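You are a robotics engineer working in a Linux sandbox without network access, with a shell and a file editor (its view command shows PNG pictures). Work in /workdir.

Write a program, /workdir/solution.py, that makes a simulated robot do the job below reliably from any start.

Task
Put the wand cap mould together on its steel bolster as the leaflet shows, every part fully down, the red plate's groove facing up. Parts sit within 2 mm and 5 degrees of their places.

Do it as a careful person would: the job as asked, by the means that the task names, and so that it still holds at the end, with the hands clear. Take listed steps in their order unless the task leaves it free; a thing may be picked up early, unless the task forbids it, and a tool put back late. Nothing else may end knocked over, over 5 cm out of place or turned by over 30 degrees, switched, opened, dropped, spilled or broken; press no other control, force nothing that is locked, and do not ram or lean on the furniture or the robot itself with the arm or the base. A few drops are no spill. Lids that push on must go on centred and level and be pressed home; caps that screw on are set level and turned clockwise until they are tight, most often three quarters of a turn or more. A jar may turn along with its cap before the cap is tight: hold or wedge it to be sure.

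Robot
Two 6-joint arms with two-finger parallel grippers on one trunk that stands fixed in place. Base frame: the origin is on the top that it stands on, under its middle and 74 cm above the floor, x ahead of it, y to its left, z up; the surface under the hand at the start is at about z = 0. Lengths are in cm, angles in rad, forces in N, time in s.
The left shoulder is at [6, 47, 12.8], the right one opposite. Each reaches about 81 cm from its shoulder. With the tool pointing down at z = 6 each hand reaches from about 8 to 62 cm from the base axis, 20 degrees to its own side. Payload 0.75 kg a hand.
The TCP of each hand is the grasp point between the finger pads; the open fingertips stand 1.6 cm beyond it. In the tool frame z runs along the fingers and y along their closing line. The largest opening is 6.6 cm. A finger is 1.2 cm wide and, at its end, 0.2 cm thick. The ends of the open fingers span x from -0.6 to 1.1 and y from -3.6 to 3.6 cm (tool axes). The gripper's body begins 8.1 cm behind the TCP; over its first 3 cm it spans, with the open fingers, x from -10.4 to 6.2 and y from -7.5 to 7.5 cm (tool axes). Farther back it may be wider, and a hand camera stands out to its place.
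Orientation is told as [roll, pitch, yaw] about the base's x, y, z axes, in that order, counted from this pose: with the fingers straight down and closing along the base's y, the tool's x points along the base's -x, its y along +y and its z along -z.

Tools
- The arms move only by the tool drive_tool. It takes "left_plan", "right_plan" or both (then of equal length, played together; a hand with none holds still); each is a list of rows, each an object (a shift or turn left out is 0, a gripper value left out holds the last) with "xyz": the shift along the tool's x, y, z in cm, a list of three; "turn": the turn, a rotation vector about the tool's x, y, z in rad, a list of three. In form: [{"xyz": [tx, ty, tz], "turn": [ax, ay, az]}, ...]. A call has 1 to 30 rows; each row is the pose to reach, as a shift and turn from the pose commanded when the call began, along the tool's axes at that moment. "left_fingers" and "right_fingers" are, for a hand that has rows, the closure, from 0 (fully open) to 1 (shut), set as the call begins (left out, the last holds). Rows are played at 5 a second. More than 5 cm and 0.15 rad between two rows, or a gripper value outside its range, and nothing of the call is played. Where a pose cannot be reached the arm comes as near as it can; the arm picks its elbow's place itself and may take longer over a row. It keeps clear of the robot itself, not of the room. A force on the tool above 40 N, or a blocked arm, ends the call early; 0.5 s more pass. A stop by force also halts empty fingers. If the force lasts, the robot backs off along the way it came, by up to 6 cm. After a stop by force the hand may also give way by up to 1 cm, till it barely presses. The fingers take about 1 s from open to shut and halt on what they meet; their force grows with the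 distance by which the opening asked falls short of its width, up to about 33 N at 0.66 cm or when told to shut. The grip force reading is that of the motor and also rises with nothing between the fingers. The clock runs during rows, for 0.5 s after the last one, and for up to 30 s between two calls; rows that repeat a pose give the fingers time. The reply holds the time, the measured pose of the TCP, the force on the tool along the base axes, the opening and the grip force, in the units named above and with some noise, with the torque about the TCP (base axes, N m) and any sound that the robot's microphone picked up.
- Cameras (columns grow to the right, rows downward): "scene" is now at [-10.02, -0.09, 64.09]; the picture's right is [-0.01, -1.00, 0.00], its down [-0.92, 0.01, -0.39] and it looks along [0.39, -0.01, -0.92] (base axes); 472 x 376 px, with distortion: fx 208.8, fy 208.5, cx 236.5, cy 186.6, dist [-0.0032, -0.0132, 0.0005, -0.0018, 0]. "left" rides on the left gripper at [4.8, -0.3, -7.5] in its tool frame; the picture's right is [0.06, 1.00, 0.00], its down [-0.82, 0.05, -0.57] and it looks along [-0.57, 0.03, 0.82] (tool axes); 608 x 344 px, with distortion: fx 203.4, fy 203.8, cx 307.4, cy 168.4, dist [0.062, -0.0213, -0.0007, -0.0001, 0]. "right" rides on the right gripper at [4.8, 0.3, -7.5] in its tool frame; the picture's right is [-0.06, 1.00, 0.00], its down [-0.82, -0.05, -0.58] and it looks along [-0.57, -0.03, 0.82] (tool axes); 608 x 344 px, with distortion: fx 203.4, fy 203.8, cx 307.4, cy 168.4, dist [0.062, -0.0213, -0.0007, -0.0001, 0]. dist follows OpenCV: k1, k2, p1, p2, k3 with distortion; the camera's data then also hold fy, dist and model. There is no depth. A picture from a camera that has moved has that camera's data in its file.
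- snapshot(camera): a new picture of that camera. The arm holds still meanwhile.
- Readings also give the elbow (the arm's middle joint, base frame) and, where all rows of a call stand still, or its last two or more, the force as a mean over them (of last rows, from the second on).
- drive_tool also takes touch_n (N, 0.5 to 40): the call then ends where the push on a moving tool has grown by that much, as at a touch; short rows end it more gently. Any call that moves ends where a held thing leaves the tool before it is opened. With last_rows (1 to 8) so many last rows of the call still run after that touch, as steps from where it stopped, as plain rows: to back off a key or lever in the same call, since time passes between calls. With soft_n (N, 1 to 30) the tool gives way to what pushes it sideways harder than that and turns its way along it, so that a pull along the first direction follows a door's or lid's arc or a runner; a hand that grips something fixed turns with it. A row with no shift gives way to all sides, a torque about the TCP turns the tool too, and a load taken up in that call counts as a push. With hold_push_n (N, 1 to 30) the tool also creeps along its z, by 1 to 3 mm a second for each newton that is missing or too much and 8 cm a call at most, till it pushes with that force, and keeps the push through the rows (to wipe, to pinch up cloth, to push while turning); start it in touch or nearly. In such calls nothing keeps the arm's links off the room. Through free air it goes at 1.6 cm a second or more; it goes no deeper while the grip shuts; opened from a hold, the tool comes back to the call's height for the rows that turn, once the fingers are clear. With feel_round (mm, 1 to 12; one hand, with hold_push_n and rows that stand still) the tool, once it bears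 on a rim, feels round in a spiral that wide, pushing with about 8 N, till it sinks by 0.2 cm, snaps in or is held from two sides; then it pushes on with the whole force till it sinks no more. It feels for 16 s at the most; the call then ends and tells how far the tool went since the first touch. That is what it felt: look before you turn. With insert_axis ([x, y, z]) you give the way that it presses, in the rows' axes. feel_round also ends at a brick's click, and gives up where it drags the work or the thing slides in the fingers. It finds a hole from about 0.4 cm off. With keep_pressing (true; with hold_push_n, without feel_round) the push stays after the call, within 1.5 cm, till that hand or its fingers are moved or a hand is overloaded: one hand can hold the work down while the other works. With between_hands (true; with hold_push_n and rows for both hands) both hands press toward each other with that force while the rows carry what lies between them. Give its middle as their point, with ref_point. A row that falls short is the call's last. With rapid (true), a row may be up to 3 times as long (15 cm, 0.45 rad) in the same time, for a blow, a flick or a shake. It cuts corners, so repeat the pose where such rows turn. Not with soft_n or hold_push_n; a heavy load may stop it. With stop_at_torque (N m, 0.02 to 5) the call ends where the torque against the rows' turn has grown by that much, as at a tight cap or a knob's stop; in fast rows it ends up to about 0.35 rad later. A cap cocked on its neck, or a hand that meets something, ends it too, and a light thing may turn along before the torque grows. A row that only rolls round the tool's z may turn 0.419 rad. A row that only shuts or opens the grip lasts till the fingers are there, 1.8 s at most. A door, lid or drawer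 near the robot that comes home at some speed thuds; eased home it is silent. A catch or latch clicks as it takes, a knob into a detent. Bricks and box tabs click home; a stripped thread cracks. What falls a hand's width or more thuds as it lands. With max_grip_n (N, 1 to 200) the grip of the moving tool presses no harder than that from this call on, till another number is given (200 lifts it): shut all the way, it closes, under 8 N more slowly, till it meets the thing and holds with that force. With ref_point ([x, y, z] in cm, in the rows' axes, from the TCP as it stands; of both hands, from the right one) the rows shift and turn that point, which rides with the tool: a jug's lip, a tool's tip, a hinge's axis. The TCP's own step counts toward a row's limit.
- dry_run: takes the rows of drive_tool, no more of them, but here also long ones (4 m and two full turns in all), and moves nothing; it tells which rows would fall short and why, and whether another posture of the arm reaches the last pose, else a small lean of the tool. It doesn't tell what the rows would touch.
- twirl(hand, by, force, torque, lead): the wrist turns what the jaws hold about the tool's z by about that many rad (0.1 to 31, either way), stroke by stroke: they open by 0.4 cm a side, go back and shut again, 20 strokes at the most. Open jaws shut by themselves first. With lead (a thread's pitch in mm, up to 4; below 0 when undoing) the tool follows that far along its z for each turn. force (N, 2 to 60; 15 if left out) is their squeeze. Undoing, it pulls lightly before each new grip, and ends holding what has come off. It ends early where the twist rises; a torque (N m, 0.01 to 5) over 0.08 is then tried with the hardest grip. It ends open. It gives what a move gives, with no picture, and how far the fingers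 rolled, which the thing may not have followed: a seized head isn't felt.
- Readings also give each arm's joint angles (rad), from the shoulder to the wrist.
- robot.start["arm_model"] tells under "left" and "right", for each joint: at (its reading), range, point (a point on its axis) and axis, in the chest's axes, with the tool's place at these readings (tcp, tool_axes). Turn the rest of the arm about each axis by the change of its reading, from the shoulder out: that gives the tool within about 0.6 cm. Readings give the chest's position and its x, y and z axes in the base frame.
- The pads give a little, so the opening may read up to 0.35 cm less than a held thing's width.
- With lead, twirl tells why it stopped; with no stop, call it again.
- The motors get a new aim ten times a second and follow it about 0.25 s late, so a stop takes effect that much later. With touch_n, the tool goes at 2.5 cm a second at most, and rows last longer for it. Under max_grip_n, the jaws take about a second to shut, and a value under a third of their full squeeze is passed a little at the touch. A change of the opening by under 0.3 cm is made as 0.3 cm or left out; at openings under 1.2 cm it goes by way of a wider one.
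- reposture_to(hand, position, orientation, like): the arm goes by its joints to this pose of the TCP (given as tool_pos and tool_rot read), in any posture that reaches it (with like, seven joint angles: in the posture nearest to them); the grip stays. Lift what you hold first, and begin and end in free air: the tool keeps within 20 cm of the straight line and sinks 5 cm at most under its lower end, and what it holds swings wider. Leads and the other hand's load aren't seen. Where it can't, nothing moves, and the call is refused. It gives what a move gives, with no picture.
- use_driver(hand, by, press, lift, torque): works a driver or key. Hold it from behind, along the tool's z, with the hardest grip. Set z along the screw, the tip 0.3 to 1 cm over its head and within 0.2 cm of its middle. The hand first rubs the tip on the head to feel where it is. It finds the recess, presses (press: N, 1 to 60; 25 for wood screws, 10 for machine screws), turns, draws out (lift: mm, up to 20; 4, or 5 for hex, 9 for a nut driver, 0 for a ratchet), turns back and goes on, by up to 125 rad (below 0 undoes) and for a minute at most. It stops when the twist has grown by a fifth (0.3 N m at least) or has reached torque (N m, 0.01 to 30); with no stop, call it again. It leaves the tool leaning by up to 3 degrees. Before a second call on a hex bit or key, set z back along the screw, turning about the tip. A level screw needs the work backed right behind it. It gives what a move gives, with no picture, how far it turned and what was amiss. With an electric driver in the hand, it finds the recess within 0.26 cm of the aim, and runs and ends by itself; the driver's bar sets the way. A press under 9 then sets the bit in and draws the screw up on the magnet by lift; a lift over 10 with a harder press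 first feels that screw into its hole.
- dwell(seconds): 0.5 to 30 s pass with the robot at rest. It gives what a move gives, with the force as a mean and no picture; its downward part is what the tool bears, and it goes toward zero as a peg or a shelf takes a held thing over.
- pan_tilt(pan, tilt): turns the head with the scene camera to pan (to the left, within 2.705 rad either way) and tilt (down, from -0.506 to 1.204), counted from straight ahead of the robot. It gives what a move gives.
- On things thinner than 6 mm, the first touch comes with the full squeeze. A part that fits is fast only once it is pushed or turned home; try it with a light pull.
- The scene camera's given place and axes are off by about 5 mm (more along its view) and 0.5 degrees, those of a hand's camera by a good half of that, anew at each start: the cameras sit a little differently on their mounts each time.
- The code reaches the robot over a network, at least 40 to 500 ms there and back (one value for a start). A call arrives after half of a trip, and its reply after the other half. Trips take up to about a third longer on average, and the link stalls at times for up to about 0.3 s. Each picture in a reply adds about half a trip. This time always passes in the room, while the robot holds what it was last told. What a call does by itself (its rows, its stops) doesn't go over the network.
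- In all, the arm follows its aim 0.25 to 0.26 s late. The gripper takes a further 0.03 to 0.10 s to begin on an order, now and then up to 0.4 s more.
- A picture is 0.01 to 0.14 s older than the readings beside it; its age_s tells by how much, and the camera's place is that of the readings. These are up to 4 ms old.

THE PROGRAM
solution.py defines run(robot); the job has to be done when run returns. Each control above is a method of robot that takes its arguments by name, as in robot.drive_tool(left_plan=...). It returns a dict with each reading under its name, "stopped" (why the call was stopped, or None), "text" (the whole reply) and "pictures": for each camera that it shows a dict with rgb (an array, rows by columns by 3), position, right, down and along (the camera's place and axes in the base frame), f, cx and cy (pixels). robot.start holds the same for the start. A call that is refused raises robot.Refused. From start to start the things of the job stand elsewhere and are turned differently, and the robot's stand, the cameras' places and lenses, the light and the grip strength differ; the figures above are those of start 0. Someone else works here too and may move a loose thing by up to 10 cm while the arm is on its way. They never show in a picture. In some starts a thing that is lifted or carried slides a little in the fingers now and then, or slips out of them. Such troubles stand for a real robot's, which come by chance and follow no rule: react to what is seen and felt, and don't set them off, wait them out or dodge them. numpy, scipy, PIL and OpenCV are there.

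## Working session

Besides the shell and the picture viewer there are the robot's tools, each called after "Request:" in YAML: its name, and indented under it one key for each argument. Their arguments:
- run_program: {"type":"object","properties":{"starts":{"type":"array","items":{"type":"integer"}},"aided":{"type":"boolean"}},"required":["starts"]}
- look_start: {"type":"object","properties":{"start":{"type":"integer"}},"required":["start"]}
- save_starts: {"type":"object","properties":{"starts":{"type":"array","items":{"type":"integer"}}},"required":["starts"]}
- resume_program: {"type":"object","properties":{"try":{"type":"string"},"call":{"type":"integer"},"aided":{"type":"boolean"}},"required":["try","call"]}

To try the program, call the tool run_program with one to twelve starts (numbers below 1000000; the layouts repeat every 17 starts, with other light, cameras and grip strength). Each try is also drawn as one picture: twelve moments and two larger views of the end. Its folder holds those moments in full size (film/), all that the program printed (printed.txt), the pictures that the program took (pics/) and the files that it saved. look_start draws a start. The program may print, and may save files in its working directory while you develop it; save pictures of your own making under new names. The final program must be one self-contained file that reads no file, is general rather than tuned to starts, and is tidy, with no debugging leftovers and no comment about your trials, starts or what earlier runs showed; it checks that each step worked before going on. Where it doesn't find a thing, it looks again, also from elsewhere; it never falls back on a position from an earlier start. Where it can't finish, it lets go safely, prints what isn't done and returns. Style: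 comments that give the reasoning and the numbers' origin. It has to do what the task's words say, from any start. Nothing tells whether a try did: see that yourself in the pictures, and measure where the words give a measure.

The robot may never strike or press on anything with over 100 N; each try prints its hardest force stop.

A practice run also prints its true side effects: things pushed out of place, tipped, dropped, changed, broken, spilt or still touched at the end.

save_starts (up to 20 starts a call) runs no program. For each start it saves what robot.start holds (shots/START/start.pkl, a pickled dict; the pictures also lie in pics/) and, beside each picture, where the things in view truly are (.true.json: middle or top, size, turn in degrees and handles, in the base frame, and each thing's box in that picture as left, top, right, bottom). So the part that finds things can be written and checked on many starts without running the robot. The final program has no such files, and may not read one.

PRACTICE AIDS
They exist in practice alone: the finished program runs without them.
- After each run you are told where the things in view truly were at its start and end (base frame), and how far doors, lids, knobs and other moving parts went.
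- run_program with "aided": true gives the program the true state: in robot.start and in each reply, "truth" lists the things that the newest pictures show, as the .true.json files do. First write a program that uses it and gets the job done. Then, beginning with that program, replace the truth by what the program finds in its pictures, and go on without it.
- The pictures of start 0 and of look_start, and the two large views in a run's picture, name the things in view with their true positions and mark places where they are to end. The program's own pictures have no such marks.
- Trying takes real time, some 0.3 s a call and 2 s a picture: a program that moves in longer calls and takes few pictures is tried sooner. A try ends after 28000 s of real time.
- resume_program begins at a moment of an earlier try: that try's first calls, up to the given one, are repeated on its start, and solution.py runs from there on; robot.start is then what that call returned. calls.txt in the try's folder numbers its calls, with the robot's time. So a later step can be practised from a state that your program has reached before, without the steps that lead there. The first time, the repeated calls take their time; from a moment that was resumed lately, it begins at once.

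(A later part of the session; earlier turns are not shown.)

View /workdir/view/a.png

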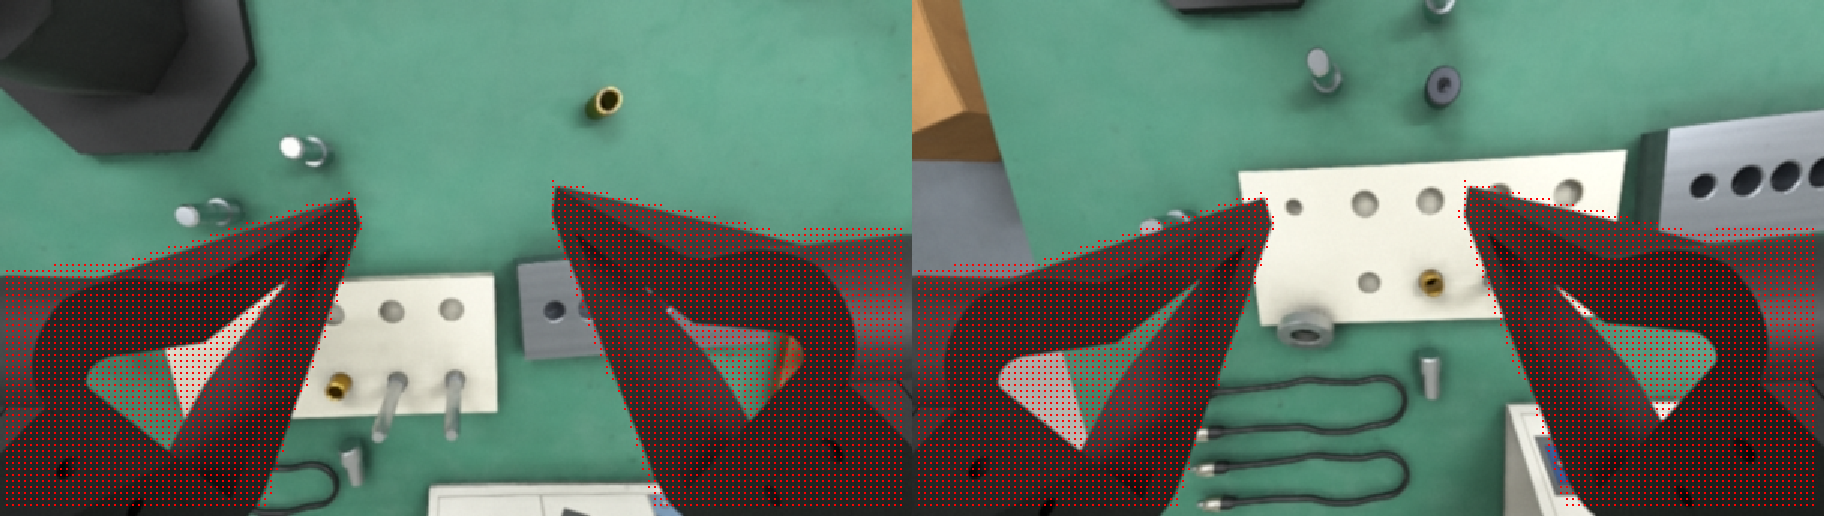

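```bash
cd /workdir && ls && wc -l src/*.py dev/*.py && cat src/p0_head.py src/p1_shapes.py
```

```text
dev
pics
runs
shots
solution.py
src
start0
view
    82 src/p0_head.py
   218 src/p1_shapes.py
   239 src/p2_vision.py
   251 src/p3_arm.py
    51 src/p4_world.py
   199 src/p5_plan.py
   108 src/p6_find.py
   198 src/p7_job.py
    34 dev/aid.py
    11 dev/an1.py
    28 dev/an10.py
     7 dev/an11.py
    19 dev/an12.py
    40 dev/an13.py
    17 dev/an14.py
    18 dev/an2.py
    31 dev/an3.py
    18 dev/an4.py
    15 dev/an5.py
    16 dev/an6.py
    32 dev/an7.py
    26 dev/an8.py
    24 dev/an9.py
    60 dev/base.py
    10 dev/build.py
    37 dev/lib.py
    51 dev/mock.py
     9 dev/mont.py
    30 dev/rec.py
    27 dev/show.py
    81 dev/vis0.py
    74 dev/x3.py
    70 dev/x4.py
    16 dev/x5.py
    19 dev/x6.py
     4 dev/x7.py
  2170 total
"""Assembles the wand cap mould on its bolster, in the order of the leaflet.

The arms' own readings are off by up to 1 cm and 6 degrees, while the parts fit within half a
millimetre.  So the program measures with the cameras: it fits the known shapes of the things to
the edges in its pictures, learns each arm's errors from these fits, and before every insertion
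finds both the held part and its seat in one picture.  Lengths are in cm, angles in rad.
"""
import itertools
import math
from functools import cached_property

import cv2
import numpy as np
from scipy.spatial import ConvexHull
from scipy.spatial.transform import Rotation

DEG = math.pi / 180


class Trouble(Exception):
    """A step did not work out; the caller looks again and decides how to go on."""


# ----------------------------------------------------------------------------------------------
# Rigid motions, as 4 x 4 matrices
# ----------------------------------------------------------------------------------------------

def frame(rotation, position=(0, 0, 0)):
    T = np.eye(4)
    T[:3, :3], T[:3, 3] = rotation, position
    return T


def shift(x=0.0, y=0.0, z=0.0):
    return frame(np.eye(3), (x, y, z))


def turn(axis, angle):
    i, j = {'x': (1, 2), 'y': (2, 0), 'z': (0, 1)}[axis]
    T = np.eye(4)
    T[i, i] = T[j, j] = math.cos(angle)
    T[j, i], T[i, j] = math.sin(angle), -math.sin(angle)
    return T


def lying_at(x, y, z, yaw):
    return shift(x, y, z) @ turn('z', yaw)


def inverse(T):
    return frame(T[:3, :3].T, -T[:3, :3].T @ T[:3, 3])


def moved(T, points):
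    return np.asarray(points) @ T[:3, :3].T + T[:3, 3]


def motion(step):
    """The motion of a 6-vector: a shift, then a rotation vector."""
    return frame(cv2.Rodrigues(np.array(step[3:], float))[0], step[:3])


def step_of(T):
    return np.r_[T[:3, 3], Rotation.from_matrix(T[:3, :3]).as_rotvec()]


def yaw_of(T):
    return math.atan2(T[1, 0], T[0, 0])


def tilt_of(T):
    return math.acos(np.clip(T[2, 2], -1, 1))


def length(v):
    return float(np.linalg.norm(v))


def unit(v):
    return v / (np.linalg.norm(v, axis=-1, keepdims=True) + 1e-12)


# ----------------------------------------------------------------------------------------------
# Shapes.  Each has its origin in the middle of its underside and z up, as it sits in the mould.
# The sizes were measured in close-up pictures of the hand cameras.
# ----------------------------------------------------------------------------------------------

class Solid:
    """A convex body, for telling what hides an edge and how near the hand comes to a thing."""

    def __init__(self, corners):
        self.corners = np.array(corners, float)
        self.hull = ConvexHull(self.corners)
        self.planes = np.unique(self.hull.equations.round(5), axis=0)
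        self.middle = self.corners.mean(0)
        self.radius = np.linalg.norm(self.corners - self.middle, axis=1).max()

    def heights(self, points):
        return points @ self.planes[:, :3].T + self.planes[:, 3]

    def distance(self, points):
        return self.heights(points).max(-1)

    def hides(self, eye, points, margin):
        """Which of the rays from the eye to the points pass through the body, grown by margin."""
        a, b = self.heights(eye) - margin, self.heights(points) - margin
        t = a / (a - b + 1e-12)
        enter = np.where(a > 0, np.where(b > 0, 2, t), 0).max(1)
        leave = np.where((a <= 0) & (b > 0), t, 1).min(1)
        return enter < leave

    def skin(self, pitch):
        """Points on the surface, about pitch apart."""
        points = [self.corners]
        for a, b, c in self.corners[self.hull.simplices]:
            n = int(max(length(a - b), length(b - c), length(c - a)) / pitch * 1.5) + 1
            points.append([(a * i + b * j + c * (n - i - j)) / n
                           for i in range(n + 1) for j in range(n + 1 - i)])
        points = np.vstack(points)
        cells = np.unique(np.round(points / pitch), axis=0, return_index=True)[1]
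        return np.vstack([self.corners, points[cells]])


def block(xs, ys, zs):
    return Solid(list(itertools.product(xs, ys, zs)))


def drum(profile):
    angles = np.arange(16) * math.pi / 8
    return Solid([(r * math.cos(a), r * math.sin(a), z) for r, z in profile for a in angles])


def line(a, b, pitch=0.3):
    """Edge points as rows of position and direction."""
    a, b = np.array(a, float), np.array(b, float)
    n = max(2, round(length(b - a) / pitch))
    return np.c_[a + np.outer((np.arange(n) + 0.5) / n, b - a), np.tile(unit(b - a), (n, 1))]


def circle(x, y, z, r, n=24):
    c, s = np.cos(np.arange(n) * 2 * math.pi / n), np.sin(np.arange(n) * 2 * math.pi / n)
    return np.c_[x + r * c, y + r * s, np.full(n, z), -s, c, np.zeros(n)]


class Slab:
    """A plate or block with holes (x, y, radius of the visible rim, its depth under the top)."""
    round, sunk = False, 0.0

    def __init__(self, name, tone, size, holes=(), mass=0.0, hold=0.0):
        self.name, self.tone, self.size, self.mass, self.hold = name, tone, size, mass, hold
        x, y, self.height = size[0] / 2, size[1] / 2, size[2]
        self.width = size[1]
        self.solids = [block((-x, x), (-y, y), (0, self.height))]
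        self.skin = self.solids[0].skin(0.9)
        self.parts = [(self, np.eye(4), [])]        # all edges lie in the top, so it hides none of them
        corners = [(-x, -y, self.height), (x, -y, self.height), (x, y, self.height), (-x, y, self.height)]
        self.outline = np.vstack([line(corners[i - 1], corners[i]) for i in range(4)]
                                 + [circle(u, v, self.height - d, r, 16) for u, v, r, d in holes])
        round_about = np.array([(u, v) for u in (-1, -0.6, -0.2, 0.2, 0.6, 1) for v in (-1, -0.5, 0, 0.5, 1)
                                if max(abs(u), abs(v)) == 1])
        self.inner, self.outer = (np.c_[round_about * (x + d, y + d), np.full(len(round_about), self.height)] for d in (-0.8, 0.9))

    def edges(self, eye):
        return self.outline


class Turned:
    """A turned part: its outer profile as convex pieces of (radius, height), and its sharp rims.
    A rounded shoulder shows only where it forms the outline."""
    round = True

    def __init__(self, name, tone, pieces, rims, mass, hold, shoulder=None, sunk=0.0):
        self.name, self.tone, self.mass, self.hold, self.sunk = name, tone, mass, hold, sunk
        self.width = 2 * max(r for r, z in pieces[-1])
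        self.height = pieces[-1][-1][1]
        self.radius = max(r for piece in pieces for r, z in piece)
        self.solids = [drum(piece) for piece in pieces]
        self.skin = np.vstack([solid.skin(0.6) for solid in self.solids])
        self.parts = [(self, np.eye(4), [(solid, np.eye(4)) for solid in self.solids])]
        self.rims = np.vstack([circle(0, 0, z, r, 20 + 4 * round(3 * r)) for r, z in rims])
        self.shoulder = circle(0, 0, shoulder[1], shoulder[0], 32) if shoulder else np.zeros((0, 6))
        self.walls = [(r0, z0, z1) for piece in pieces for (r0, z0), (r1, z1) in zip(piece, piece[1:]) if r0 == r1]

    def edges(self, eye):
        """The rims, and the lines along which the walls turn away from the eye."""
        rim = self.shoulder[:, :2]
        found, away = [self.rims, self.shoulder[((eye[:2] - rim) * rim).sum(1) < 0]], math.hypot(eye[0], eye[1])
        for r, z0, z1 in self.walls:
            if away > 1.3 * r:
                pitch = 0.15 * length(eye) / away       # foreshortened walls get fewer points
                for side in (-1, 1):
                    a = math.atan2(eye[1], eye[0]) + side * math.acos(r / away)
                    x, y = r * math.cos(a), r * math.sin(a)
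                    found.append(line((x, y, z0), (x, y, z1), pitch))
        return np.vstack(found)


class Stack:
    """Shapes that are fitted as one: parts lists each with its place and with what may hide it."""

    def __init__(self, placed):
        self.parts = [(shape, place, [(solid, where if shape.round or other.round else where @ shift(z=0.2))
                                      for other, where in placed for solid in other.solids
                                      if where is not place or shape.round]) for shape, place in placed]


POSTS, CORES = (-6.8, 6.8), (-3.9, -1.3, 1.3, 3.9)      # the holes along the mould's middle line
POCKETS = [(x, y) for y in (3.0, -3.6) for x in (-10.8, -5.6, -0.4, 4.8)]
POCKET_FLOOR = 0.6


def row(xs, radius, depth=0.1):
    return [(x, 0, radius, depth) for x in xs]


# A tone is a surface's brightness, red against green and blue against green, as logarithms and
# less those of the mat; so taken, they hardly change with the light or the camera.
STEEL, BRASS, BLACK = (0.35, 0.42, 0.14), (-0.1, 0.6, -0.5), (-0.55, 0.36, 0.2)
BOLSTER = Slab('bolster', (0.1, 0.43, 0.18), (19, 8.4, 2.4), row(POSTS, 0.85) + row(CORES, 1.05))
GOLD = Slab('gold plate', (-0.1, 0.68, -0.83), (16.6, 5.4, 1.0), row(POSTS, 0.66) + row(CORES, 0.84), 0.2, 0.95)
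SILVER = Slab('silver plate', STEEL, (16.6, 5.4, 2.2), row(POSTS, 0.89) + row(CORES, 0.87), 0.4, 1.4)
RED = Slab('red plate', (-0.7, 1.62, 0.03), (16.6, 5.4, 1.0), row(POSTS, 0.66), 0.2, 0.95)
BLUE = Slab('blue plate', (-0.42, -0.26, 0.69), (16.6, 5.4, 1.4), row(POSTS, 0.66) + row([0], 0.57), 0.3, 1.05)
RACK = Slab('rack', (0.68, 0.48, 0.09), (29, 13, 1.4),
            [(x, y, 1.06 if y < 0 else 0.95, 0) for x, y in POCKETS] + [(10.1, -3.6, 0.62, 0)])
BOARD = Slab('board', (0.0, 0.8, -0.25), (33, 18, 1.6))
LEAFLET = Slab('leaflet', (0.6, 0.47, 0.12), (42, 29.7, 0.3))
PIN = Turned('core pin', STEEL, [[(1, 0), (1, 1.55)], [(0.8, 1.55), (0.8, 4.3), (0.62, 4.5)]],
             [(1, 0.05), (1, 1.55), (0.8, 1.56), (0.8, 4.3), (0.62, 4.5)], 0.08, 3.3)
PILLAR = Turned('guide pillar', STEEL, [[(0.8, 0), (0.8, 1.45)], [(0.6, 1.45), (0.6, 6.5), (0.39, 7)]],
                [(0.8, 0.05), (0.8, 1.45), (0.6, 1.46), (0.39, 7)], 0.07, 5.3, shoulder=(0.6, 6.5))
BUSH = Turned('guide bush', BRASS, [[(0.85, 0), (0.85, 2.14)]],
              [(0.63, 0.01), (0.85, 0.05), (0.85, 2.13), (0.63, 2.13)], 0.02, 1.8, sunk=2.2)
SPRUE = Turned('sprue bush', BLACK, [[(0.5, 0), (0.5, 1.3)], [(1.18, 1.3), (1.18, 2.75)]],
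               [(0.5, 0.01), (1.18, 1.3), (1.18, 2.73)], 0.06, 2.25)
RING = Turned('locating ring', STEEL, [[(2.3, 0), (2.3, 1.05)]], [(2.3, 0.05), (2.27, 1.04), (1.24, 1.04)], 0.1, 0.95)


class Thing:
    """One thing in the room, with its pose in the base frame."""

    def __init__(self, shape, pose):
        self.shape, self.pose = shape, pose

    def bodies(self):
        return [(solid, self.pose) for solid in self.shape.solids]


# The gripper in the tool frame, from the robot's description and from pictures of the fingers.
# A finger's y counts outward from its pad.
OPEN = 6.6
TIP = 1.6
FINGER_TIP = [(0.98, 0.02, 1.6), (-0.11, 0.02, 1.68), (0.96, 0.23, 1.44), (-0.11, 0.23, 1.68),
              (1.95, 0.55, -3.6), (1.95, 2.39, -3.53), (-1.84, 0.5, -3.17), (-1.84, 2.39, -3.2)]
FINGER_ROOT = [(x, y, z) for y in (0.65, 2.8) for x, z in
               ((1.95, -3.6), (2.6, -4.3), (2.9, -5.2), (2.2, -8.1), (-2.7, -8.1), (-2.6, -5.33), (-1.84, -3.2))]
FINGERS = {side: [Solid(np.array(piece) * (1, side, 1)) for piece in (FINGER_TIP, FINGER_ROOT)] for side in (-1, 1)}
PALM = [block((-2.9, 2.4), (-7.5, 7.5), (-11, -8.1)),           # the fingers' rail
        block((2.4, 6.3), (-2.3, 2.3), (-11, -7.2)),            # the hand camera
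        block((-10.4, -2.9), (-2.4, 2.4), (-14, -8.3)),         # the housing opposite to it
        block((-3.5, 3.5), (-3.5, 3.5), (-24, -11))]            # the hand, up to the wrist
FINGER_SKIN = np.vstack([FINGERS[1][0].skin(0.35), FINGERS[1][1].skin(0.8)])
PALM_SKIN = np.vstack([solid.skin(1.1) for solid in PALM])


class FingerEdges:
    """The edges of the open fingers that stand out against the table in the hand's own camera."""
    LINES = [((0.99, 0.29, 1.29), (1.75, 1.96, -2.54)), ((0.43, 0.02, 1.68), (-0.01, 0.02, 1.68)),
             ((-0.2, 0.04, 1.44), (-1.84, 0.5, -3.17)), ((-1.84, 0.5, -3.17), (-2.51, 0.68, -5.11))]

    def __init__(self):
        self.parts = [(self, np.eye(4), [])]

    def edges(self, eye):
        ends = np.array(self.LINES) + (0, OPEN / 2, 0)
        return np.vstack([line(*(pair * (1, side, 1)), 0.15) for pair in ends for side in (-1, 1)])


def finger_bodies(tool, opening):
    return [(solid, tool @ shift(y=side * opening / 2)) for side in FINGERS for solid in FINGERS[side]]


def finger_skin(opening):
    one = FINGER_SKIN + (0, opening / 2, 0)
    return np.vstack([one, one * (1, -1, 1)])


def clearance(points, bodies):
    """The least distance from the points to the bodies, counted up to 5 cm."""
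    least = 5.0
    low, high = points.min(0), points.max(0)
    for solid, pose in bodies:
        middle = moved(pose, solid.middle)
        if length(middle - np.clip(middle, low, high)) - solid.radius < least:
            near = points[((points - middle) ** 2).sum(1) < (solid.radius + max(least, 0)) ** 2]
            if len(near):
                least = min(least, solid.distance(moved(inverse(pose), near)).min())
    return least
```

```bash
cd /workdir && cat src/p2_vision.py
```

```text
# ----------------------------------------------------------------------------------------------
# Fitting shapes to the edges in a picture
# ----------------------------------------------------------------------------------------------

BORDER = 130        # the widest search, in pixels


def edge_directions(image):
    gx, gy = cv2.Sobel(image, -1, 1, 0) / 8, cv2.Sobel(image, -1, 0, 1) / 8
    field = np.dstack([(gx * gx - gy * gy).sum(2), 2 * (gx * gy).sum(2)])
    return field / (np.linalg.norm(field, axis=2, keepdims=True) + 0.03 ** 2)


def doubled(normals):
    """Directions as doubled angles, so that an edge counts the same whichever side is lighter."""
    return np.stack([normals[..., 0] ** 2 - normals[..., 1] ** 2, 2 * normals.prod(-1)], -1).astype(np.float32)


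def camera_pose(picture):
    axes = np.c_[picture['right'], picture['down'], picture['along']]
    return frame(Rotation.from_matrix(axes).as_matrix(), picture['position'])


class View:
    """A picture with its camera, and the fingers that stand in it."""

    def __init__(self, picture, pose, fingers=()):
        self.picture, self.rgb, self.pose, self.fingers = picture, picture['rgb'], pose, list(fingers)
        self.size = np.array(self.rgb.shape[1::-1])
        self.focus = np.array([picture['f'], picture.get('fy', picture['f'])])
        self.centre = np.array([picture['cx'], picture['cy']])
        self.lens = np.array(picture.get('dist', np.zeros(5)), float)

    @cached_property
    def log(self):
        """In logarithms an edge is as strong in the shade as in the light; the 25 keeps grain down."""
        return cv2.GaussianBlur(np.log(self.rgb.astype(np.float32) + 25), (0, 0), 0.7)

    @cached_property
    def directions(self):
        """Per pixel, the direction of the edge there as a doubled angle, weighted by its clarity."""
        return edge_directions(self.log)

    @cached_property
    def soft_directions(self):
        return np.pad(cv2.GaussianBlur(self.directions, (0, 0), 1.3), ((BORDER, BORDER), (BORDER, BORDER), (0, 0)))

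    @cached_property
    def tones(self):
        """The tone of each pixel.  The mat is told by its green."""
        L = np.log(cv2.GaussianBlur(self.rgb.astype(np.float32), (0, 0), 0.7) + 5)
        tones = np.dstack([L.mean(2), L[..., 0] - L[..., 1], L[..., 2] - L[..., 1]])
        green = (tones[..., 0] > 3.5) & (tones[..., 1] < -0.25) & (np.abs(tones[..., 2] + 0.22) < 0.2)
        return tones - (np.median(tones[green], axis=0) if green.mean() > 0.01 else np.float32([4.7, -0.46, -0.17]))

    def likeness(self, tone):
        """How like the tone each pixel is, from 0 to 1.  Strong colours scatter more."""
        scatter = np.float32([0.4] + [0.08 + 0.2 * math.hypot(tone[1] - 0.44, tone[2] - 0.14)] * 2)
        return np.exp(-0.5 * (((self.tones - np.float32(tone)) / scatter) ** 2).sum(2))

    def silhouette(self, bodies):
        mask = np.zeros(self.rgb.shape[:2], np.uint8)
        for solid, pose in bodies:
            corners = moved(pose, solid.corners)
            if moved(inverse(self.pose), corners)[:, 2].min() > 1:
                cv2.fillConvexPoly(mask, cv2.convexHull(self.pixels(corners).round().astype(np.int32)), 1)
        return mask > 0

    def pixels(self, points):
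        P = moved(inverse(self.pose), points)
        depth = np.maximum(P[..., 2], 1e-3)
        x, y = P[..., 0] / depth, P[..., 1] / depth
        k1, k2, p1, p2, k3 = self.lens
        r = np.minimum(x * x + y * y, 3.3)      # beyond the picture's corners the polynomial folds back
        return np.stack([x * k + 2 * p1 * x * y + p2 * (r + 2 * x * x),
                         y * k + 2 * p2 * x * y + p1 * (r + 2 * y * y)], -1) * self.focus + self.centre

    def ground(self, pixels, height):
        """The points at the given height that the pixels show."""
        flat = ((np.array(pixels, float) - self.centre) / self.focus).reshape(-1, 1, 2)
        flat = cv2.undistortPoints(flat, np.eye(3), self.lens).reshape(-1, 2)
        rays = np.c_[flat, np.ones(len(flat))] @ self.pose[:3, :3].T
        return self.pose[:3, 3] + rays * ((height - self.pose[2, 3]) / np.minimum(rays[:, 2:], -1e-3))

    def inside(self, pixels):
        return ((pixels > 3) & (pixels < self.size - 4)).all(-1)

    def sample(self, image, pixels):
        grid = pixels.reshape(-1, pixels.shape[-2], 2).astype(np.float32)
        values = cv2.remap(image, grid, None, cv2.INTER_LINEAR, borderMode=cv2.BORDER_REPLICATE)
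        return values.reshape(pixels.shape[:-1] + image.shape[2:])

    def visible(self, points, others, own=()):
        """Which points are in the picture and hidden neither by their own thing nor by another."""
        seen, eye = self.inside(self.pixels(points)), self.pose[:3, 3]
        middle = points.mean(0)
        way, wide = middle - eye, np.linalg.norm(points - middle, axis=1).max()
        for bodies, margin in ((own, -0.03), (others, 0.08), (self.fingers, 0.12)):
            for solid, pose in bodies:
                centre = moved(pose, solid.middle) - eye
                if seen.any() and length(centre - way * min(1, max(0, centre @ way / (way @ way)))) < solid.radius + wide + 0.2:
                    back = inverse(pose)
                    seen[seen] = ~solid.hides(moved(back, eye), moved(back, points[seen]), margin)
        return seen

    def edges(self, shape, pose, others):
        """The shape's edge points that this view can see, in the shape's own frame."""
        found = []
        for part, place, own in shape.parts:
            edges = part.edges(moved(inverse(pose @ place), self.pose[:3, 3]))
            edges = np.c_[moved(place, edges[:, :3]), edges[:, 3:] @ place[:3, :3].T]
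            own = [(solid, pose @ where) for solid, where in own]
            found.append(edges[self.visible(moved(pose, edges[:, :3]), others, own)])
        return np.vstack(found)

    def trace(self, edges, pose, offsets=0):
        """Where edge points fall in the picture, and the unit normals of the edges there."""
        at = self.pixels(moved(pose, edges[:, :3]) + offsets)
        along = unit(self.pixels(moved(pose, edges[:, :3] + 0.01 * edges[:, 3:]) + offsets) - at)
        return at, along[..., ::-1] * (1, -1)

    def nearest_edges(self, at, normals, reach):
        """Along each normal: how far the likeliest edge is, and how clear it is (0 to 1)."""
        steps = np.arange(-reach - 1, reach + 1.01, 0.5)
        points = at[:, None] + steps[:, None] * normals[:, None]
        along = normals[:, None, ::-1] * (1, -1)
        profile = sum(self.sample(self.log, points + k * along) for k in (-1, 0, 1)) / 3
        slope = np.linalg.norm(profile[:, 2:] - profile[:, :-2], axis=2)
        peak = (slope[:, 1:-1] >= slope[:, :-2]) & (slope[:, 1:-1] > slope[:, 2:])
        merit = peak * np.sqrt(slope[:, 1:-1]) * np.exp(-0.85 * (steps[2:-2] / reach) ** 2)
        best, rows = merit.argmax(1), np.arange(len(at))
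        a, b, c = (slope[rows, best + k] for k in range(3))
        distance = steps[best + 2] + 0.25 * (a - c) / np.minimum(a - 2 * b + c, -1e-6)
        return distance, np.clip(b / 0.08, 0, 1) * peak.any(1)

    def best_shift(self, at, normals, reach):
        """The shift of the picture, up to reach pixels, at which most edge points find an edge."""
        total, n = 0, 2 * reach + 1
        for (x, y), direction in zip(np.round(at).astype(int) + BORDER - reach, doubled(normals)):
            total = total + self.soft_directions[y:y + n, x:x + n] @ direction
        y, x = np.unravel_index(total.argmax(), total.shape)
        return total.max() / (len(at) + 20), np.array([x, y]) - reach


class Fit:
    """A pose found in pictures.  support is the share of the visible edge points that lie on an
    edge; information is the inverse covariance that the pictures alone give the pose."""

    def __init__(self, pose, support=0.0, count=0, information=np.zeros((6, 6))):
        self.pose, self.support, self.count, self.information = pose, support, count, information


# Edge points scatter by 0.3 px, but neighbours share their errors: each is counted as 1 px.
def pull(targets, pose, expected, stiffness, tolerance):
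    """Moves the pose till its edge points lie on their targets, tied to the expected pose."""
    for _ in range(3):
        information, force = np.zeros((6, 6)), np.zeros(6)
        for view, points, goals, normals, weights in targets:
            at = view.pixels(moved(pose, points))
            misses = ((goals - at) * normals).sum(1)
            nudged = view.pixels(moved(pose, points + 1e-3 * np.eye(3)[:, None]))
            slopes = ((nudged - at) * normals).sum(2).T / 1e-3
            J = np.c_[slopes, np.cross(points, slopes)]
            w = weights / (1 + (misses / tolerance) ** 2)
            information += J.T @ (J * w[:, None])
            force += J.T @ (w * misses)
        force += stiffness @ step_of(inverse(pose) @ expected)
        pose = pose @ motion(np.linalg.solve(information + stiffness, force))
    return pose, information


def spread(deviations, about=np.eye(4)):
    """The stiffness that ties a pose to its expectation, from the standard deviations of its
    shifts along, and turns about, the axes of a frame within the shape."""
    back = about[:3, :3].T
    lever = np.block([[back, back @ np.cross(np.eye(3), about[:3, 3]).T], [np.zeros((3, 3)), back]])
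    return lever.T @ np.diag(np.array(deviations, float) ** -2) @ lever


def fit(views, shape, expected, stiffness, others=(), reaches=(4, 3, 2, 1.5), start=None):
    """Fits the shape to the edges within reach of where it is expected."""
    pose = expected if start is None else start
    result = Fit(pose)
    for k, reach in enumerate(reaches):
        if k < 3:
            seen = [(view, view.edges(shape, pose, others)) for view in views]
            seen = [(view, edges) for view, edges in seen if len(edges) >= 8]
        if not seen:
            return Fit(expected)
        targets = []
        for view, edges in seen:
            at, normals = view.trace(edges, pose)
            distance, clarity = view.nearest_edges(at, normals, reach)
            targets.append((view, edges[:, :3], at + distance[:, None] * normals, normals, clarity))
        pose, information = pull(targets, pose, expected, stiffness, reach / 3)
        hits = np.concatenate([clarity * (np.abs(((goals - view.pixels(moved(pose, points))) * normals).sum(1)) < 0.8)
                               for view, points, goals, normals, clarity in targets])
        result = Fit(pose, hits.mean(), len(hits), information)
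    return result


def search(view, shape, expected, stiffness, others, reach, variants=(np.eye(4),)):
    """Like fit, for a shape that may be up to reach pixels from where it is expected."""
    best = None
    for variant in variants:
        pose = expected @ variant
        edges = view.edges(shape, pose, others)
        if len(edges) >= 8:
            at, normals = view.trace(edges, pose)
            score, offset = view.best_shift(at, normals, reach)
            if best is None or score > best[0]:
                best = score, pose, (view, edges[:, :3], at + offset, normals, np.ones(len(at)))
    if best is None:
        return Fit(expected)
    start = pull([best[2]], best[1], expected, stiffness, 1e3)[0]
    return fit([view], shape, expected, stiffness, others, (6, 4, 3, 2, 1.5) if reach > 20 else (4, 3, 2, 1.5), start)


def scan(view, shape, likeness, attitude, yaws):
    """The place and yaw, anywhere on the table, at which a slab best matches in colour and edges."""
    places = np.array(list(itertools.product(np.arange(2, 66, 0.5), np.arange(-58, 58, 0.5), [0])))

    def colour(points, places):
        return view.sample(likeness, view.pixels(points + places[:, None])).mean(1)

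    near = cv2.dilate(cv2.blur(likeness, (3, 3)), np.ones((13, 13), np.uint8))
    middles = view.sample(near, view.pixels(moved(attitude, (0, 0, shape.height)) + places[:, None]))[:, 0]
    places = places[middles >= 0.5 * middles.max()]
    best = 0.0, np.eye(4)
    for pose in (turn('z', yaw) @ attitude for yaw in yaws):
        colours = colour(moved(pose, shape.inner), places) - 0.7 * colour(moved(pose, shape.outer), places)
        few = np.argsort(-colours)[:150]
        at, normals = view.trace(shape.outline[::len(shape.outline) // 90], pose, places[few, None])
        scores = colours[few] + (view.sample(view.soft_directions, at + BORDER) * doubled(normals)).sum(2).mean(1)
        best = max(best, (scores.max(), shift(*places[few[scores.argmax()]]) @ pose), key=lambda option: option[0])
    return best
```

```bash
cd /workdir && cat src/p3_arm.py src/p4_world.py
```

```text
# ----------------------------------------------------------------------------------------------
# The arms
# ----------------------------------------------------------------------------------------------

# Links and joint ranges as in robot.start["arm_model"]: waist, shoulder, elbow, forearm roll,
# wrist pitch, tool roll.  The upper arm is bent by BEND at the elbow.  The ranges leave room
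# for the joints' lag and keep away from the stretched elbow and wrist; past a waist angle of
# 1.35, dry_run reports that the arm would meet the robot's body.
UPPER_ARM, FOREARM, HAND, BEND = 30.594, 30.0, 20.0, 0.1974
LOWEST = np.array([-1.3, -1.6, 0.45, -2.4, 0.2, -3.0])
HIGHEST = np.array([1.335, 1.18, 2.95, 2.4, 2.15, 3.0])
DOWN = frame(np.diag([-1.0, 1.0, -1.0]))        # the tool's axes at roll = pitch = yaw = 0

# The joints are springs with friction.  Measured from commands against readings: stiffness in
# N m / rad, half the dead band in rad, and how far the arm's own weight pulls each joint, in rad
# for each kg m that it bears.
STIFFNESS = np.array([100, 115, 200, 33, 67, 60])
DEAD_BAND = np.array([0.003, 0.010, 0.007, 0.003, 0.004, 0.004])
DEAD_BAND_GROWTH = np.array([0, 0.013, 0.002, 0, 0, 0])
DROOP = np.array([0, 0.032, 0, 0.05, 0.05, 0])
# How far each kind of error may be expected to go: the joints' zeros (rad), the give of shoulder,
# elbow and wrist that the motors do not see (rad / kg m), the arm's foot, and the camera's mount.
ERROR_SIZES = np.array([0.04] * 6 + [0.03, 0.06, 0.2] + [0.3] * 3 + [0.01] * 3 + [0.03] * 3 + [0.004] * 3)


def tool_at(x, y, z, yaw=0.0, lean=0.0):
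    """A tool pose; a positive lean puts the wrist toward the hand camera's side."""
    return lying_at(x, y, z, yaw) @ turn('y', -lean) @ DOWN


def leeway(q):
    """How far the joints are from the nearest end of their ranges."""
    return min((q - LOWEST).min(), (HIGHEST - q).min())


def twists_about(T):
    """The six small motions along and about the axes of T, as rows (velocity at the origin, spin)."""
    axes = T[:3, :3].T
    return np.block([[axes, np.zeros((3, 3))], [np.cross(T[:3, 3], axes), axes]])


class Arm:
    """One arm: its kinematics, its calibration, and a driver that makes up for the joints' lag."""

    def __init__(self, robot, side):
        self.robot, self.side = robot, side
        self.mirror = -1 if side == 'left' else 1
        self.shoulder = shift(6, -47 * self.mirror, 12.8)
        self.errors = np.zeros(len(ERROR_SIZES))
        self.load = 0.0
        self.held, self.grip = None, None       # the thing in the fingers and its pose in the tool frame
        self.read(robot.start)
        self.picture = picture = robot.start['pictures'][side]
        self.told_mount = inverse(self.chain(self.q)[-1]) @ camera_pose(picture)
        self.mount = self.told_mount
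        self.find_mount(picture)
        # For each joint: the estimated offset of its command and its dead band, and their covariance.
        self.slack = np.c_[np.zeros(6), DEAD_BAND]
        self.doubt = np.array([np.diag([0.005, 0.002]) ** 2] * 6)
        self.heading = np.zeros(6)
        self.aim = self.q + 0.6 * self.lag(self.q, self.heading)       # friction holds part of the droop

    def find_mount(self, picture):
        """The camera sits some millimetres off its nominal place; the open fingers show by how much."""
        found = search(View(picture, self.told_mount), FingerEdges(), np.eye(4), spread([0.3] * 3 + [0.003] * 3, self.told_mount),
                       (), 22, [shift(z=z) for z in (-0.5, 0, 0.5)])
        self.mount_found = found.support > 0.85
        if self.mount_found:
            self.mount = inverse(found.pose) @ self.told_mount

    # Kinematics

    def chain(self, q):
        """The frames of the six joints and of the tool, for ideal links."""
        waist = self.shoulder @ turn('z', self.mirror * q[0])
        upper = waist @ turn('y', q[1] + BEND)
        elbow = upper @ shift(z=UPPER_ARM) @ turn('y', q[2] - BEND)
        forearm = elbow @ shift(z=FOREARM) @ turn('z', self.mirror * q[3])
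        wrist = forearm @ turn('y', q[4])
        tool = wrist @ shift(z=HAND) @ turn('z', self.mirror * q[5])
        return waist, upper, elbow, forearm, wrist, tool

    def unchain(self, tool):
        """The joint angles that put the ideal tool there, or as near as the stretched arm gets."""
        x, y, z = tool[:3, 3] - tool[:3, 2] * HAND - self.shoulder[:3, 3]
        cosine = (x * x + y * y + z * z - UPPER_ARM ** 2 - FOREARM ** 2) / (2 * UPPER_ARM * FOREARM)
        waist, knee = math.atan2(y, x), math.acos(min(1.0, max(-1.0, cosine)))
        upper = math.atan2(math.hypot(x, y), z) - math.atan2(FOREARM * math.sin(knee), UPPER_ARM + FOREARM * math.cos(knee))
        M = (turn('z', waist) @ turn('y', upper + knee))[:3, :3].T @ tool[:3, :3]
        return np.array([self.mirror * waist, upper - BEND, knee + BEND, self.mirror * math.atan2(M[1, 2], M[0, 2]),
                         math.acos(min(1.0, max(-1.0, M[2, 2]))), self.mirror * math.atan2(M[2, 1], -M[2, 0])])

    def moments(self, q, load):
        """The kg m that gravity puts on each joint: of the arm's own weight, and of the load."""
        upper, fore = math.sin(q[1] + BEND), math.sin(q[1] + q[2])
        hand = fore * math.cos(q[4]) + math.cos(q[1] + q[2]) * math.sin(q[4]) * math.cos(q[3])
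        roll, pitch = fore * math.sin(q[4]) * -math.sin(q[3]), hand
        own = np.array([0, 0.63 * upper + 0.35 * fore + 0.09 * hand, 0.35 * fore + 0.09 * hand, 0.09 * roll, 0.09 * pitch, 0])
        return own, load * np.array([0, 0.31 * upper + 0.3 * fore + 0.21 * hand, 0.3 * fore + 0.21 * hand, 0.21 * roll, 0.21 * pitch, 0])

    def true_angles(self, q, load):
        angles = q + self.errors[:6]
        angles[[1, 2, 4]] += self.errors[6:9] * sum(self.moments(q, load))[[1, 2, 4]]
        return angles

    def foot(self):
        return self.shoulder @ motion(self.errors[9:15]) @ inverse(self.shoulder)

    def tool(self, q=None):
        """Where the tool truly is at these readings."""
        return self.foot() @ self.chain(self.true_angles(self.q if q is None else q, self.load))[-1]

    def angles_for(self, tool, load=None):
        """The readings at which the tool truly is there."""
        load = self.load if load is None else load
        q = wanted = self.unchain(inverse(self.foot()) @ tool)
        for _ in range(2):
            q = q + wanted - self.true_angles(q, load)
        return q

    def joint_twists(self, frames):
        spins = np.array([T[:3, k] for T, k in zip(frames, (2, 1, 1, 2, 1, 2))])
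        spins[[0, 3, 5]] *= self.mirror
        return np.c_[np.cross([T[:3, 3] for T in frames], spins), spins]

    def camera(self, q, load):
        """Where the camera truly is, and the twist that each of the errors gives it."""
        frames = self.foot() @ self.chain(self.true_angles(q, load))
        tips = frames[-1] @ shift(z=TIP)
        joints = self.joint_twists(frames)
        give = joints[[1, 2, 4]] * sum(self.moments(q, load))[[1, 2, 4], None]
        pose = tips @ motion(self.errors[15:]) @ shift(z=-TIP) @ self.mount
        return pose, np.vstack([joints, give, twists_about(self.shoulder), twists_about(tips)])

    def look(self):
        picture = self.robot.snapshot(camera=self.side)['pictures'][self.side]
        if not self.mount_found and self.opening > OPEN - 0.05:
            self.find_mount(picture)
        self.q = self.unchain(camera_pose(picture) @ inverse(self.told_mount))
        return self.view_of(picture)

    def view_of(self, picture):
        note('look', self.side, self.q, self.load, self.opening, self.errors.copy(), self.mount)
        return View(picture, self.camera(self.q, self.load)[0], finger_bodies(self.tool(), self.opening))

    def preview(self, q):
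        """The view that the open hand would have at these readings; only its geometry counts."""
        return View(self.picture, self.camera(q, 0.0)[0], finger_bodies(self.tool(q), OPEN))

    # Driving

    def read(self, reply):
        rotation = Rotation.from_euler('xyz', reply[self.side + '_tool_rot']).as_matrix()
        self.q = self.unchain(frame(rotation, reply[self.side + '_tool_pos']) @ DOWN)
        self.opening, self.posture = reply[self.side + '_gripper_width'], reply[self.side + '_joint angles']

    def lag(self, q, heading):
        """How far the command has to lead each joint at q to move it along its heading."""
        own, load = self.moments(q, self.load)
        band = self.slack[:, 1] + DEAD_BAND_GROWTH * np.abs(own + load)
        return self.slack[:, 0] + heading * band - DROOP * own - 9.8 * load / STIFFNESS

    def plan_of(self, aims):
        back = inverse(self.chain(self.aim)[-1])
        rows, spin = [], np.zeros(3)
        for aim in aims:
            step = step_of(back @ self.chain(aim)[-1])
            # Past half a turn the rotation vector has to grow on rather than flip.
            spin = min(step[3:], step[3:] - 2 * math.pi * unit(step[3:]), key=lambda v: length(v - spin))
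            rows.append({'xyz': step[:3].tolist(), 'turn': spin.tolist()})
        return {self.side + '_plan': rows}

    def can_follow(self, path):
        """Asks the robot whether the path keeps clear of its own body and its other arm."""
        path = [path[k] for k in np.unique(np.linspace(0, len(path) - 1, 24).round().astype(int))]
        reply = self.robot.dry_run(**self.plan_of([q + self.lag(q, 0) for q in path]))
        return not any('fall short' in key for key in reply)

    def send(self, aims, **options):
        """Plays the commanded joint angles as rows, in steps of under 5 cm and 0.15 rad."""
        rows, last = [], self.aim
        for aim in aims:
            step = step_of(inverse(self.chain(last)[-1]) @ self.chain(aim)[-1])
            count = int(max(length(step[:3]) / 4.5, length(step[3:]) / 0.13)) + 1
            rows += list(np.linspace(last, aim, count + 1)[1:])
            last = aim
        for k in range(0, len(rows), 22):       # 22 rows turn by less than half a turn
            reply = self.robot.drive_tool(**self.plan_of(rows[k:k + 22]), **options)
            self.read(reply)
            self.aim = rows[k:k + 22][-1]
            short = [str(reply[key]) for key in reply if 'out of reach' in key]
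            if reply['stopped'] or short:
                # The robot has dropped the rest of the rows and commands about where it stands.
                self.aim, self.heading = self.q.copy(), np.zeros(6)
                self.doubt[:, 0, 0] += 0.005 ** 2
                raise Trouble(f"the {self.side} arm was stopped: {reply['stopped'] or short[0]}")

    def anchor(self):
        """Rows count from the last command, which no reading tells.  Only reposture_to takes an
        absolute pose, so it is used, in free air and on the spot, to make that command known."""
        self.heading, self.slack[:, 0] = np.zeros(6), 0
        self.aim = self.q + self.lag(self.q, self.heading)
        pose = self.chain(self.aim)[-1] @ DOWN
        self.read(self.robot.reposture_to(hand=self.side, position=pose[:3, 3].tolist(), like=list(self.posture),
                                          orientation=Rotation.from_matrix(pose[:3, :3]).as_euler('xyz').tolist()))
        self.doubt = np.array([np.diag([0.003, 0.002]) ** 2] * 6)

    def follow(self, path, free=True):
        """Takes the joints along a path of readings.  A joint that need not move keeps its command,
        so that friction holds it.  In free air, what a joint misses corrects the model of its lag."""
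        start, at, aims = self.q, self.q, []
        used = np.zeros(6, bool)
        for goal in path:
            moves = np.abs(goal - at) > 0.0007
            heading = np.where(moves, np.sign(goal - at), self.heading)
            if not aims and (heading != self.heading).any():
                aims.append(np.where(moves, at + self.lag(at, 0.8 * heading), self.aim))    # takes up the slack
            self.heading, at, used = heading, np.where(moves, goal, at), used | moves
            aims.append(np.where(used, at + self.lag(at, heading), self.aim))
        self.send(aims + aims[-1:])
        note('follow', self.side, start, at, self.q, self.aim, self.heading, self.slack.copy(), self.load, free)
        travel = np.abs(self.q - start)
        for j in np.flatnonzero(used & free):
            miss = at[j] - self.q[j] + 0.001 * self.heading[j] * (travel[j] < 0.0004)
            self.doubt[j] += np.diag([0.0007 ** 2 + min(0.01 * travel.max(), 0.003) ** 2, 0.0002 ** 2])
            H = np.array([1, self.heading[j]])
            gain = self.doubt[j] @ H / (H @ self.doubt[j] @ H + min(0.0015 + 0.02 * travel[j], 0.004) ** 2)
            self.slack[j] += gain * np.clip(miss, -0.015, 0.015)
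            self.doubt[j] -= np.outer(gain, H @ self.doubt[j])

    def move(self, tool, pitch=1.0, free=True):
        """Takes the tool straight there, slowing down toward the end."""
        here = self.tool()
        step = step_of(inverse(here) @ tool)
        count = int(max(length(step[:3]) / pitch, length(step[3:]) / 0.05)) + 2
        shares = np.sin(np.linspace(0, math.pi / 2, count + 1)[1:])
        self.follow([self.angles_for(here @ motion(step * share)) for share in shares], free)

    def step_down(self, tool, free=True):
        """One short step.  The shoulder never goes back: crossing its dead band, which is worth
        2 cm at the tool, would upset the other joints."""
        q = self.angles_for(tool)
        if self.heading[1] > 0 and q[1] - self.q[1] > -0.012:
            q[1] = max(q[1], self.q[1])
        self.follow([q], free)

    def set_fingers(self, opening):
        rows = 3 + round(4 * abs(opening - self.opening) / OPEN)
        self.send([self.aim] * rows, **{self.side + '_fingers': float(np.clip(1 - opening / OPEN, 0, 1))})


# ----------------------------------------------------------------------------------------------
# Calibration
# ----------------------------------------------------------------------------------------------

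class Calibration:
    """Finds the arms' errors and the places of the flat things that best explain all sightings."""

    def __init__(self, arms):
        self.arms, self.sightings = list(arms), []
        self.marks = {}         # thing -> the Thing that stands for it where it lay when it was sighted

    def count(self, arm):
        return sum(sighting[0] is arm for sighting in self.sightings)

    def add(self, arm, view, thing, found):
        mark = self.marks.setdefault(thing, Thing(thing.shape, thing.pose))
        # No single picture is trusted beyond 0.3 mm and 0.1 degrees: the model is no better.
        covariance = np.linalg.inv(found.information + 1e-3 * np.eye(6)) + np.diag([0.03] * 3 + [0.002] * 3) ** 2
        self.sightings.append((arm, arm.q, arm.load, mark, inverse(view.pose) @ found.pose, np.linalg.inv(covariance)))

    def forget(self, thing):
        self.marks.pop(thing, None)

    def solve(self):
        marks = list(dict.fromkeys(sighting[3] for sighting in self.sightings))
        n = len(ERROR_SIZES)
        first = n * len(self.arms)
        for _ in range(3):
            H = np.diag(np.r_[np.tile(ERROR_SIZES, len(self.arms)), np.tile([1.0, 1.0, 0.05], len(marks))] ** -2)
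            g = np.r_[np.concatenate([-arm.errors / ERROR_SIZES ** 2 for arm in self.arms]), np.zeros(3 * len(marks))]
            for k, (arm, q, load, mark, seen, weight) in enumerate(self.sightings):
                camera, twists = arm.camera(q, load)
                pose = camera @ seen
                miss = step_of(inverse(pose) @ mark.pose)
                J = np.zeros((6, len(g)))
                a, m = n * self.arms.index(arm), first + 3 * marks.index(mark)
                J[:3, a:a + n] = ((twists[:, :3] + np.cross(twists[:, 3:], pose[:3, 3])) @ pose[:3, :3]).T
                J[3:, a:a + n] = (twists[:, 3:] @ pose[:3, :3]).T
                J[[0, 1, 5], [m, m + 1, m + 2]] = -1
                weight = weight / math.sqrt(1 + miss @ weight @ miss / 12)      # a wrong fit must not rule
                H += J.T @ weight @ J
                g += J.T @ weight @ miss
            step = np.linalg.solve(H, g)
            for k, arm in enumerate(self.arms):
                arm.errors += step[n * k:n * k + n]
            for mark, (x, y, yaw) in zip(marks, step[first:].reshape(-1, 3)):
                mark.pose = mark.pose @ lying_at(x, y, 0, yaw)
        for thing, mark in self.marks.items():
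            thing.pose = mark.pose
```

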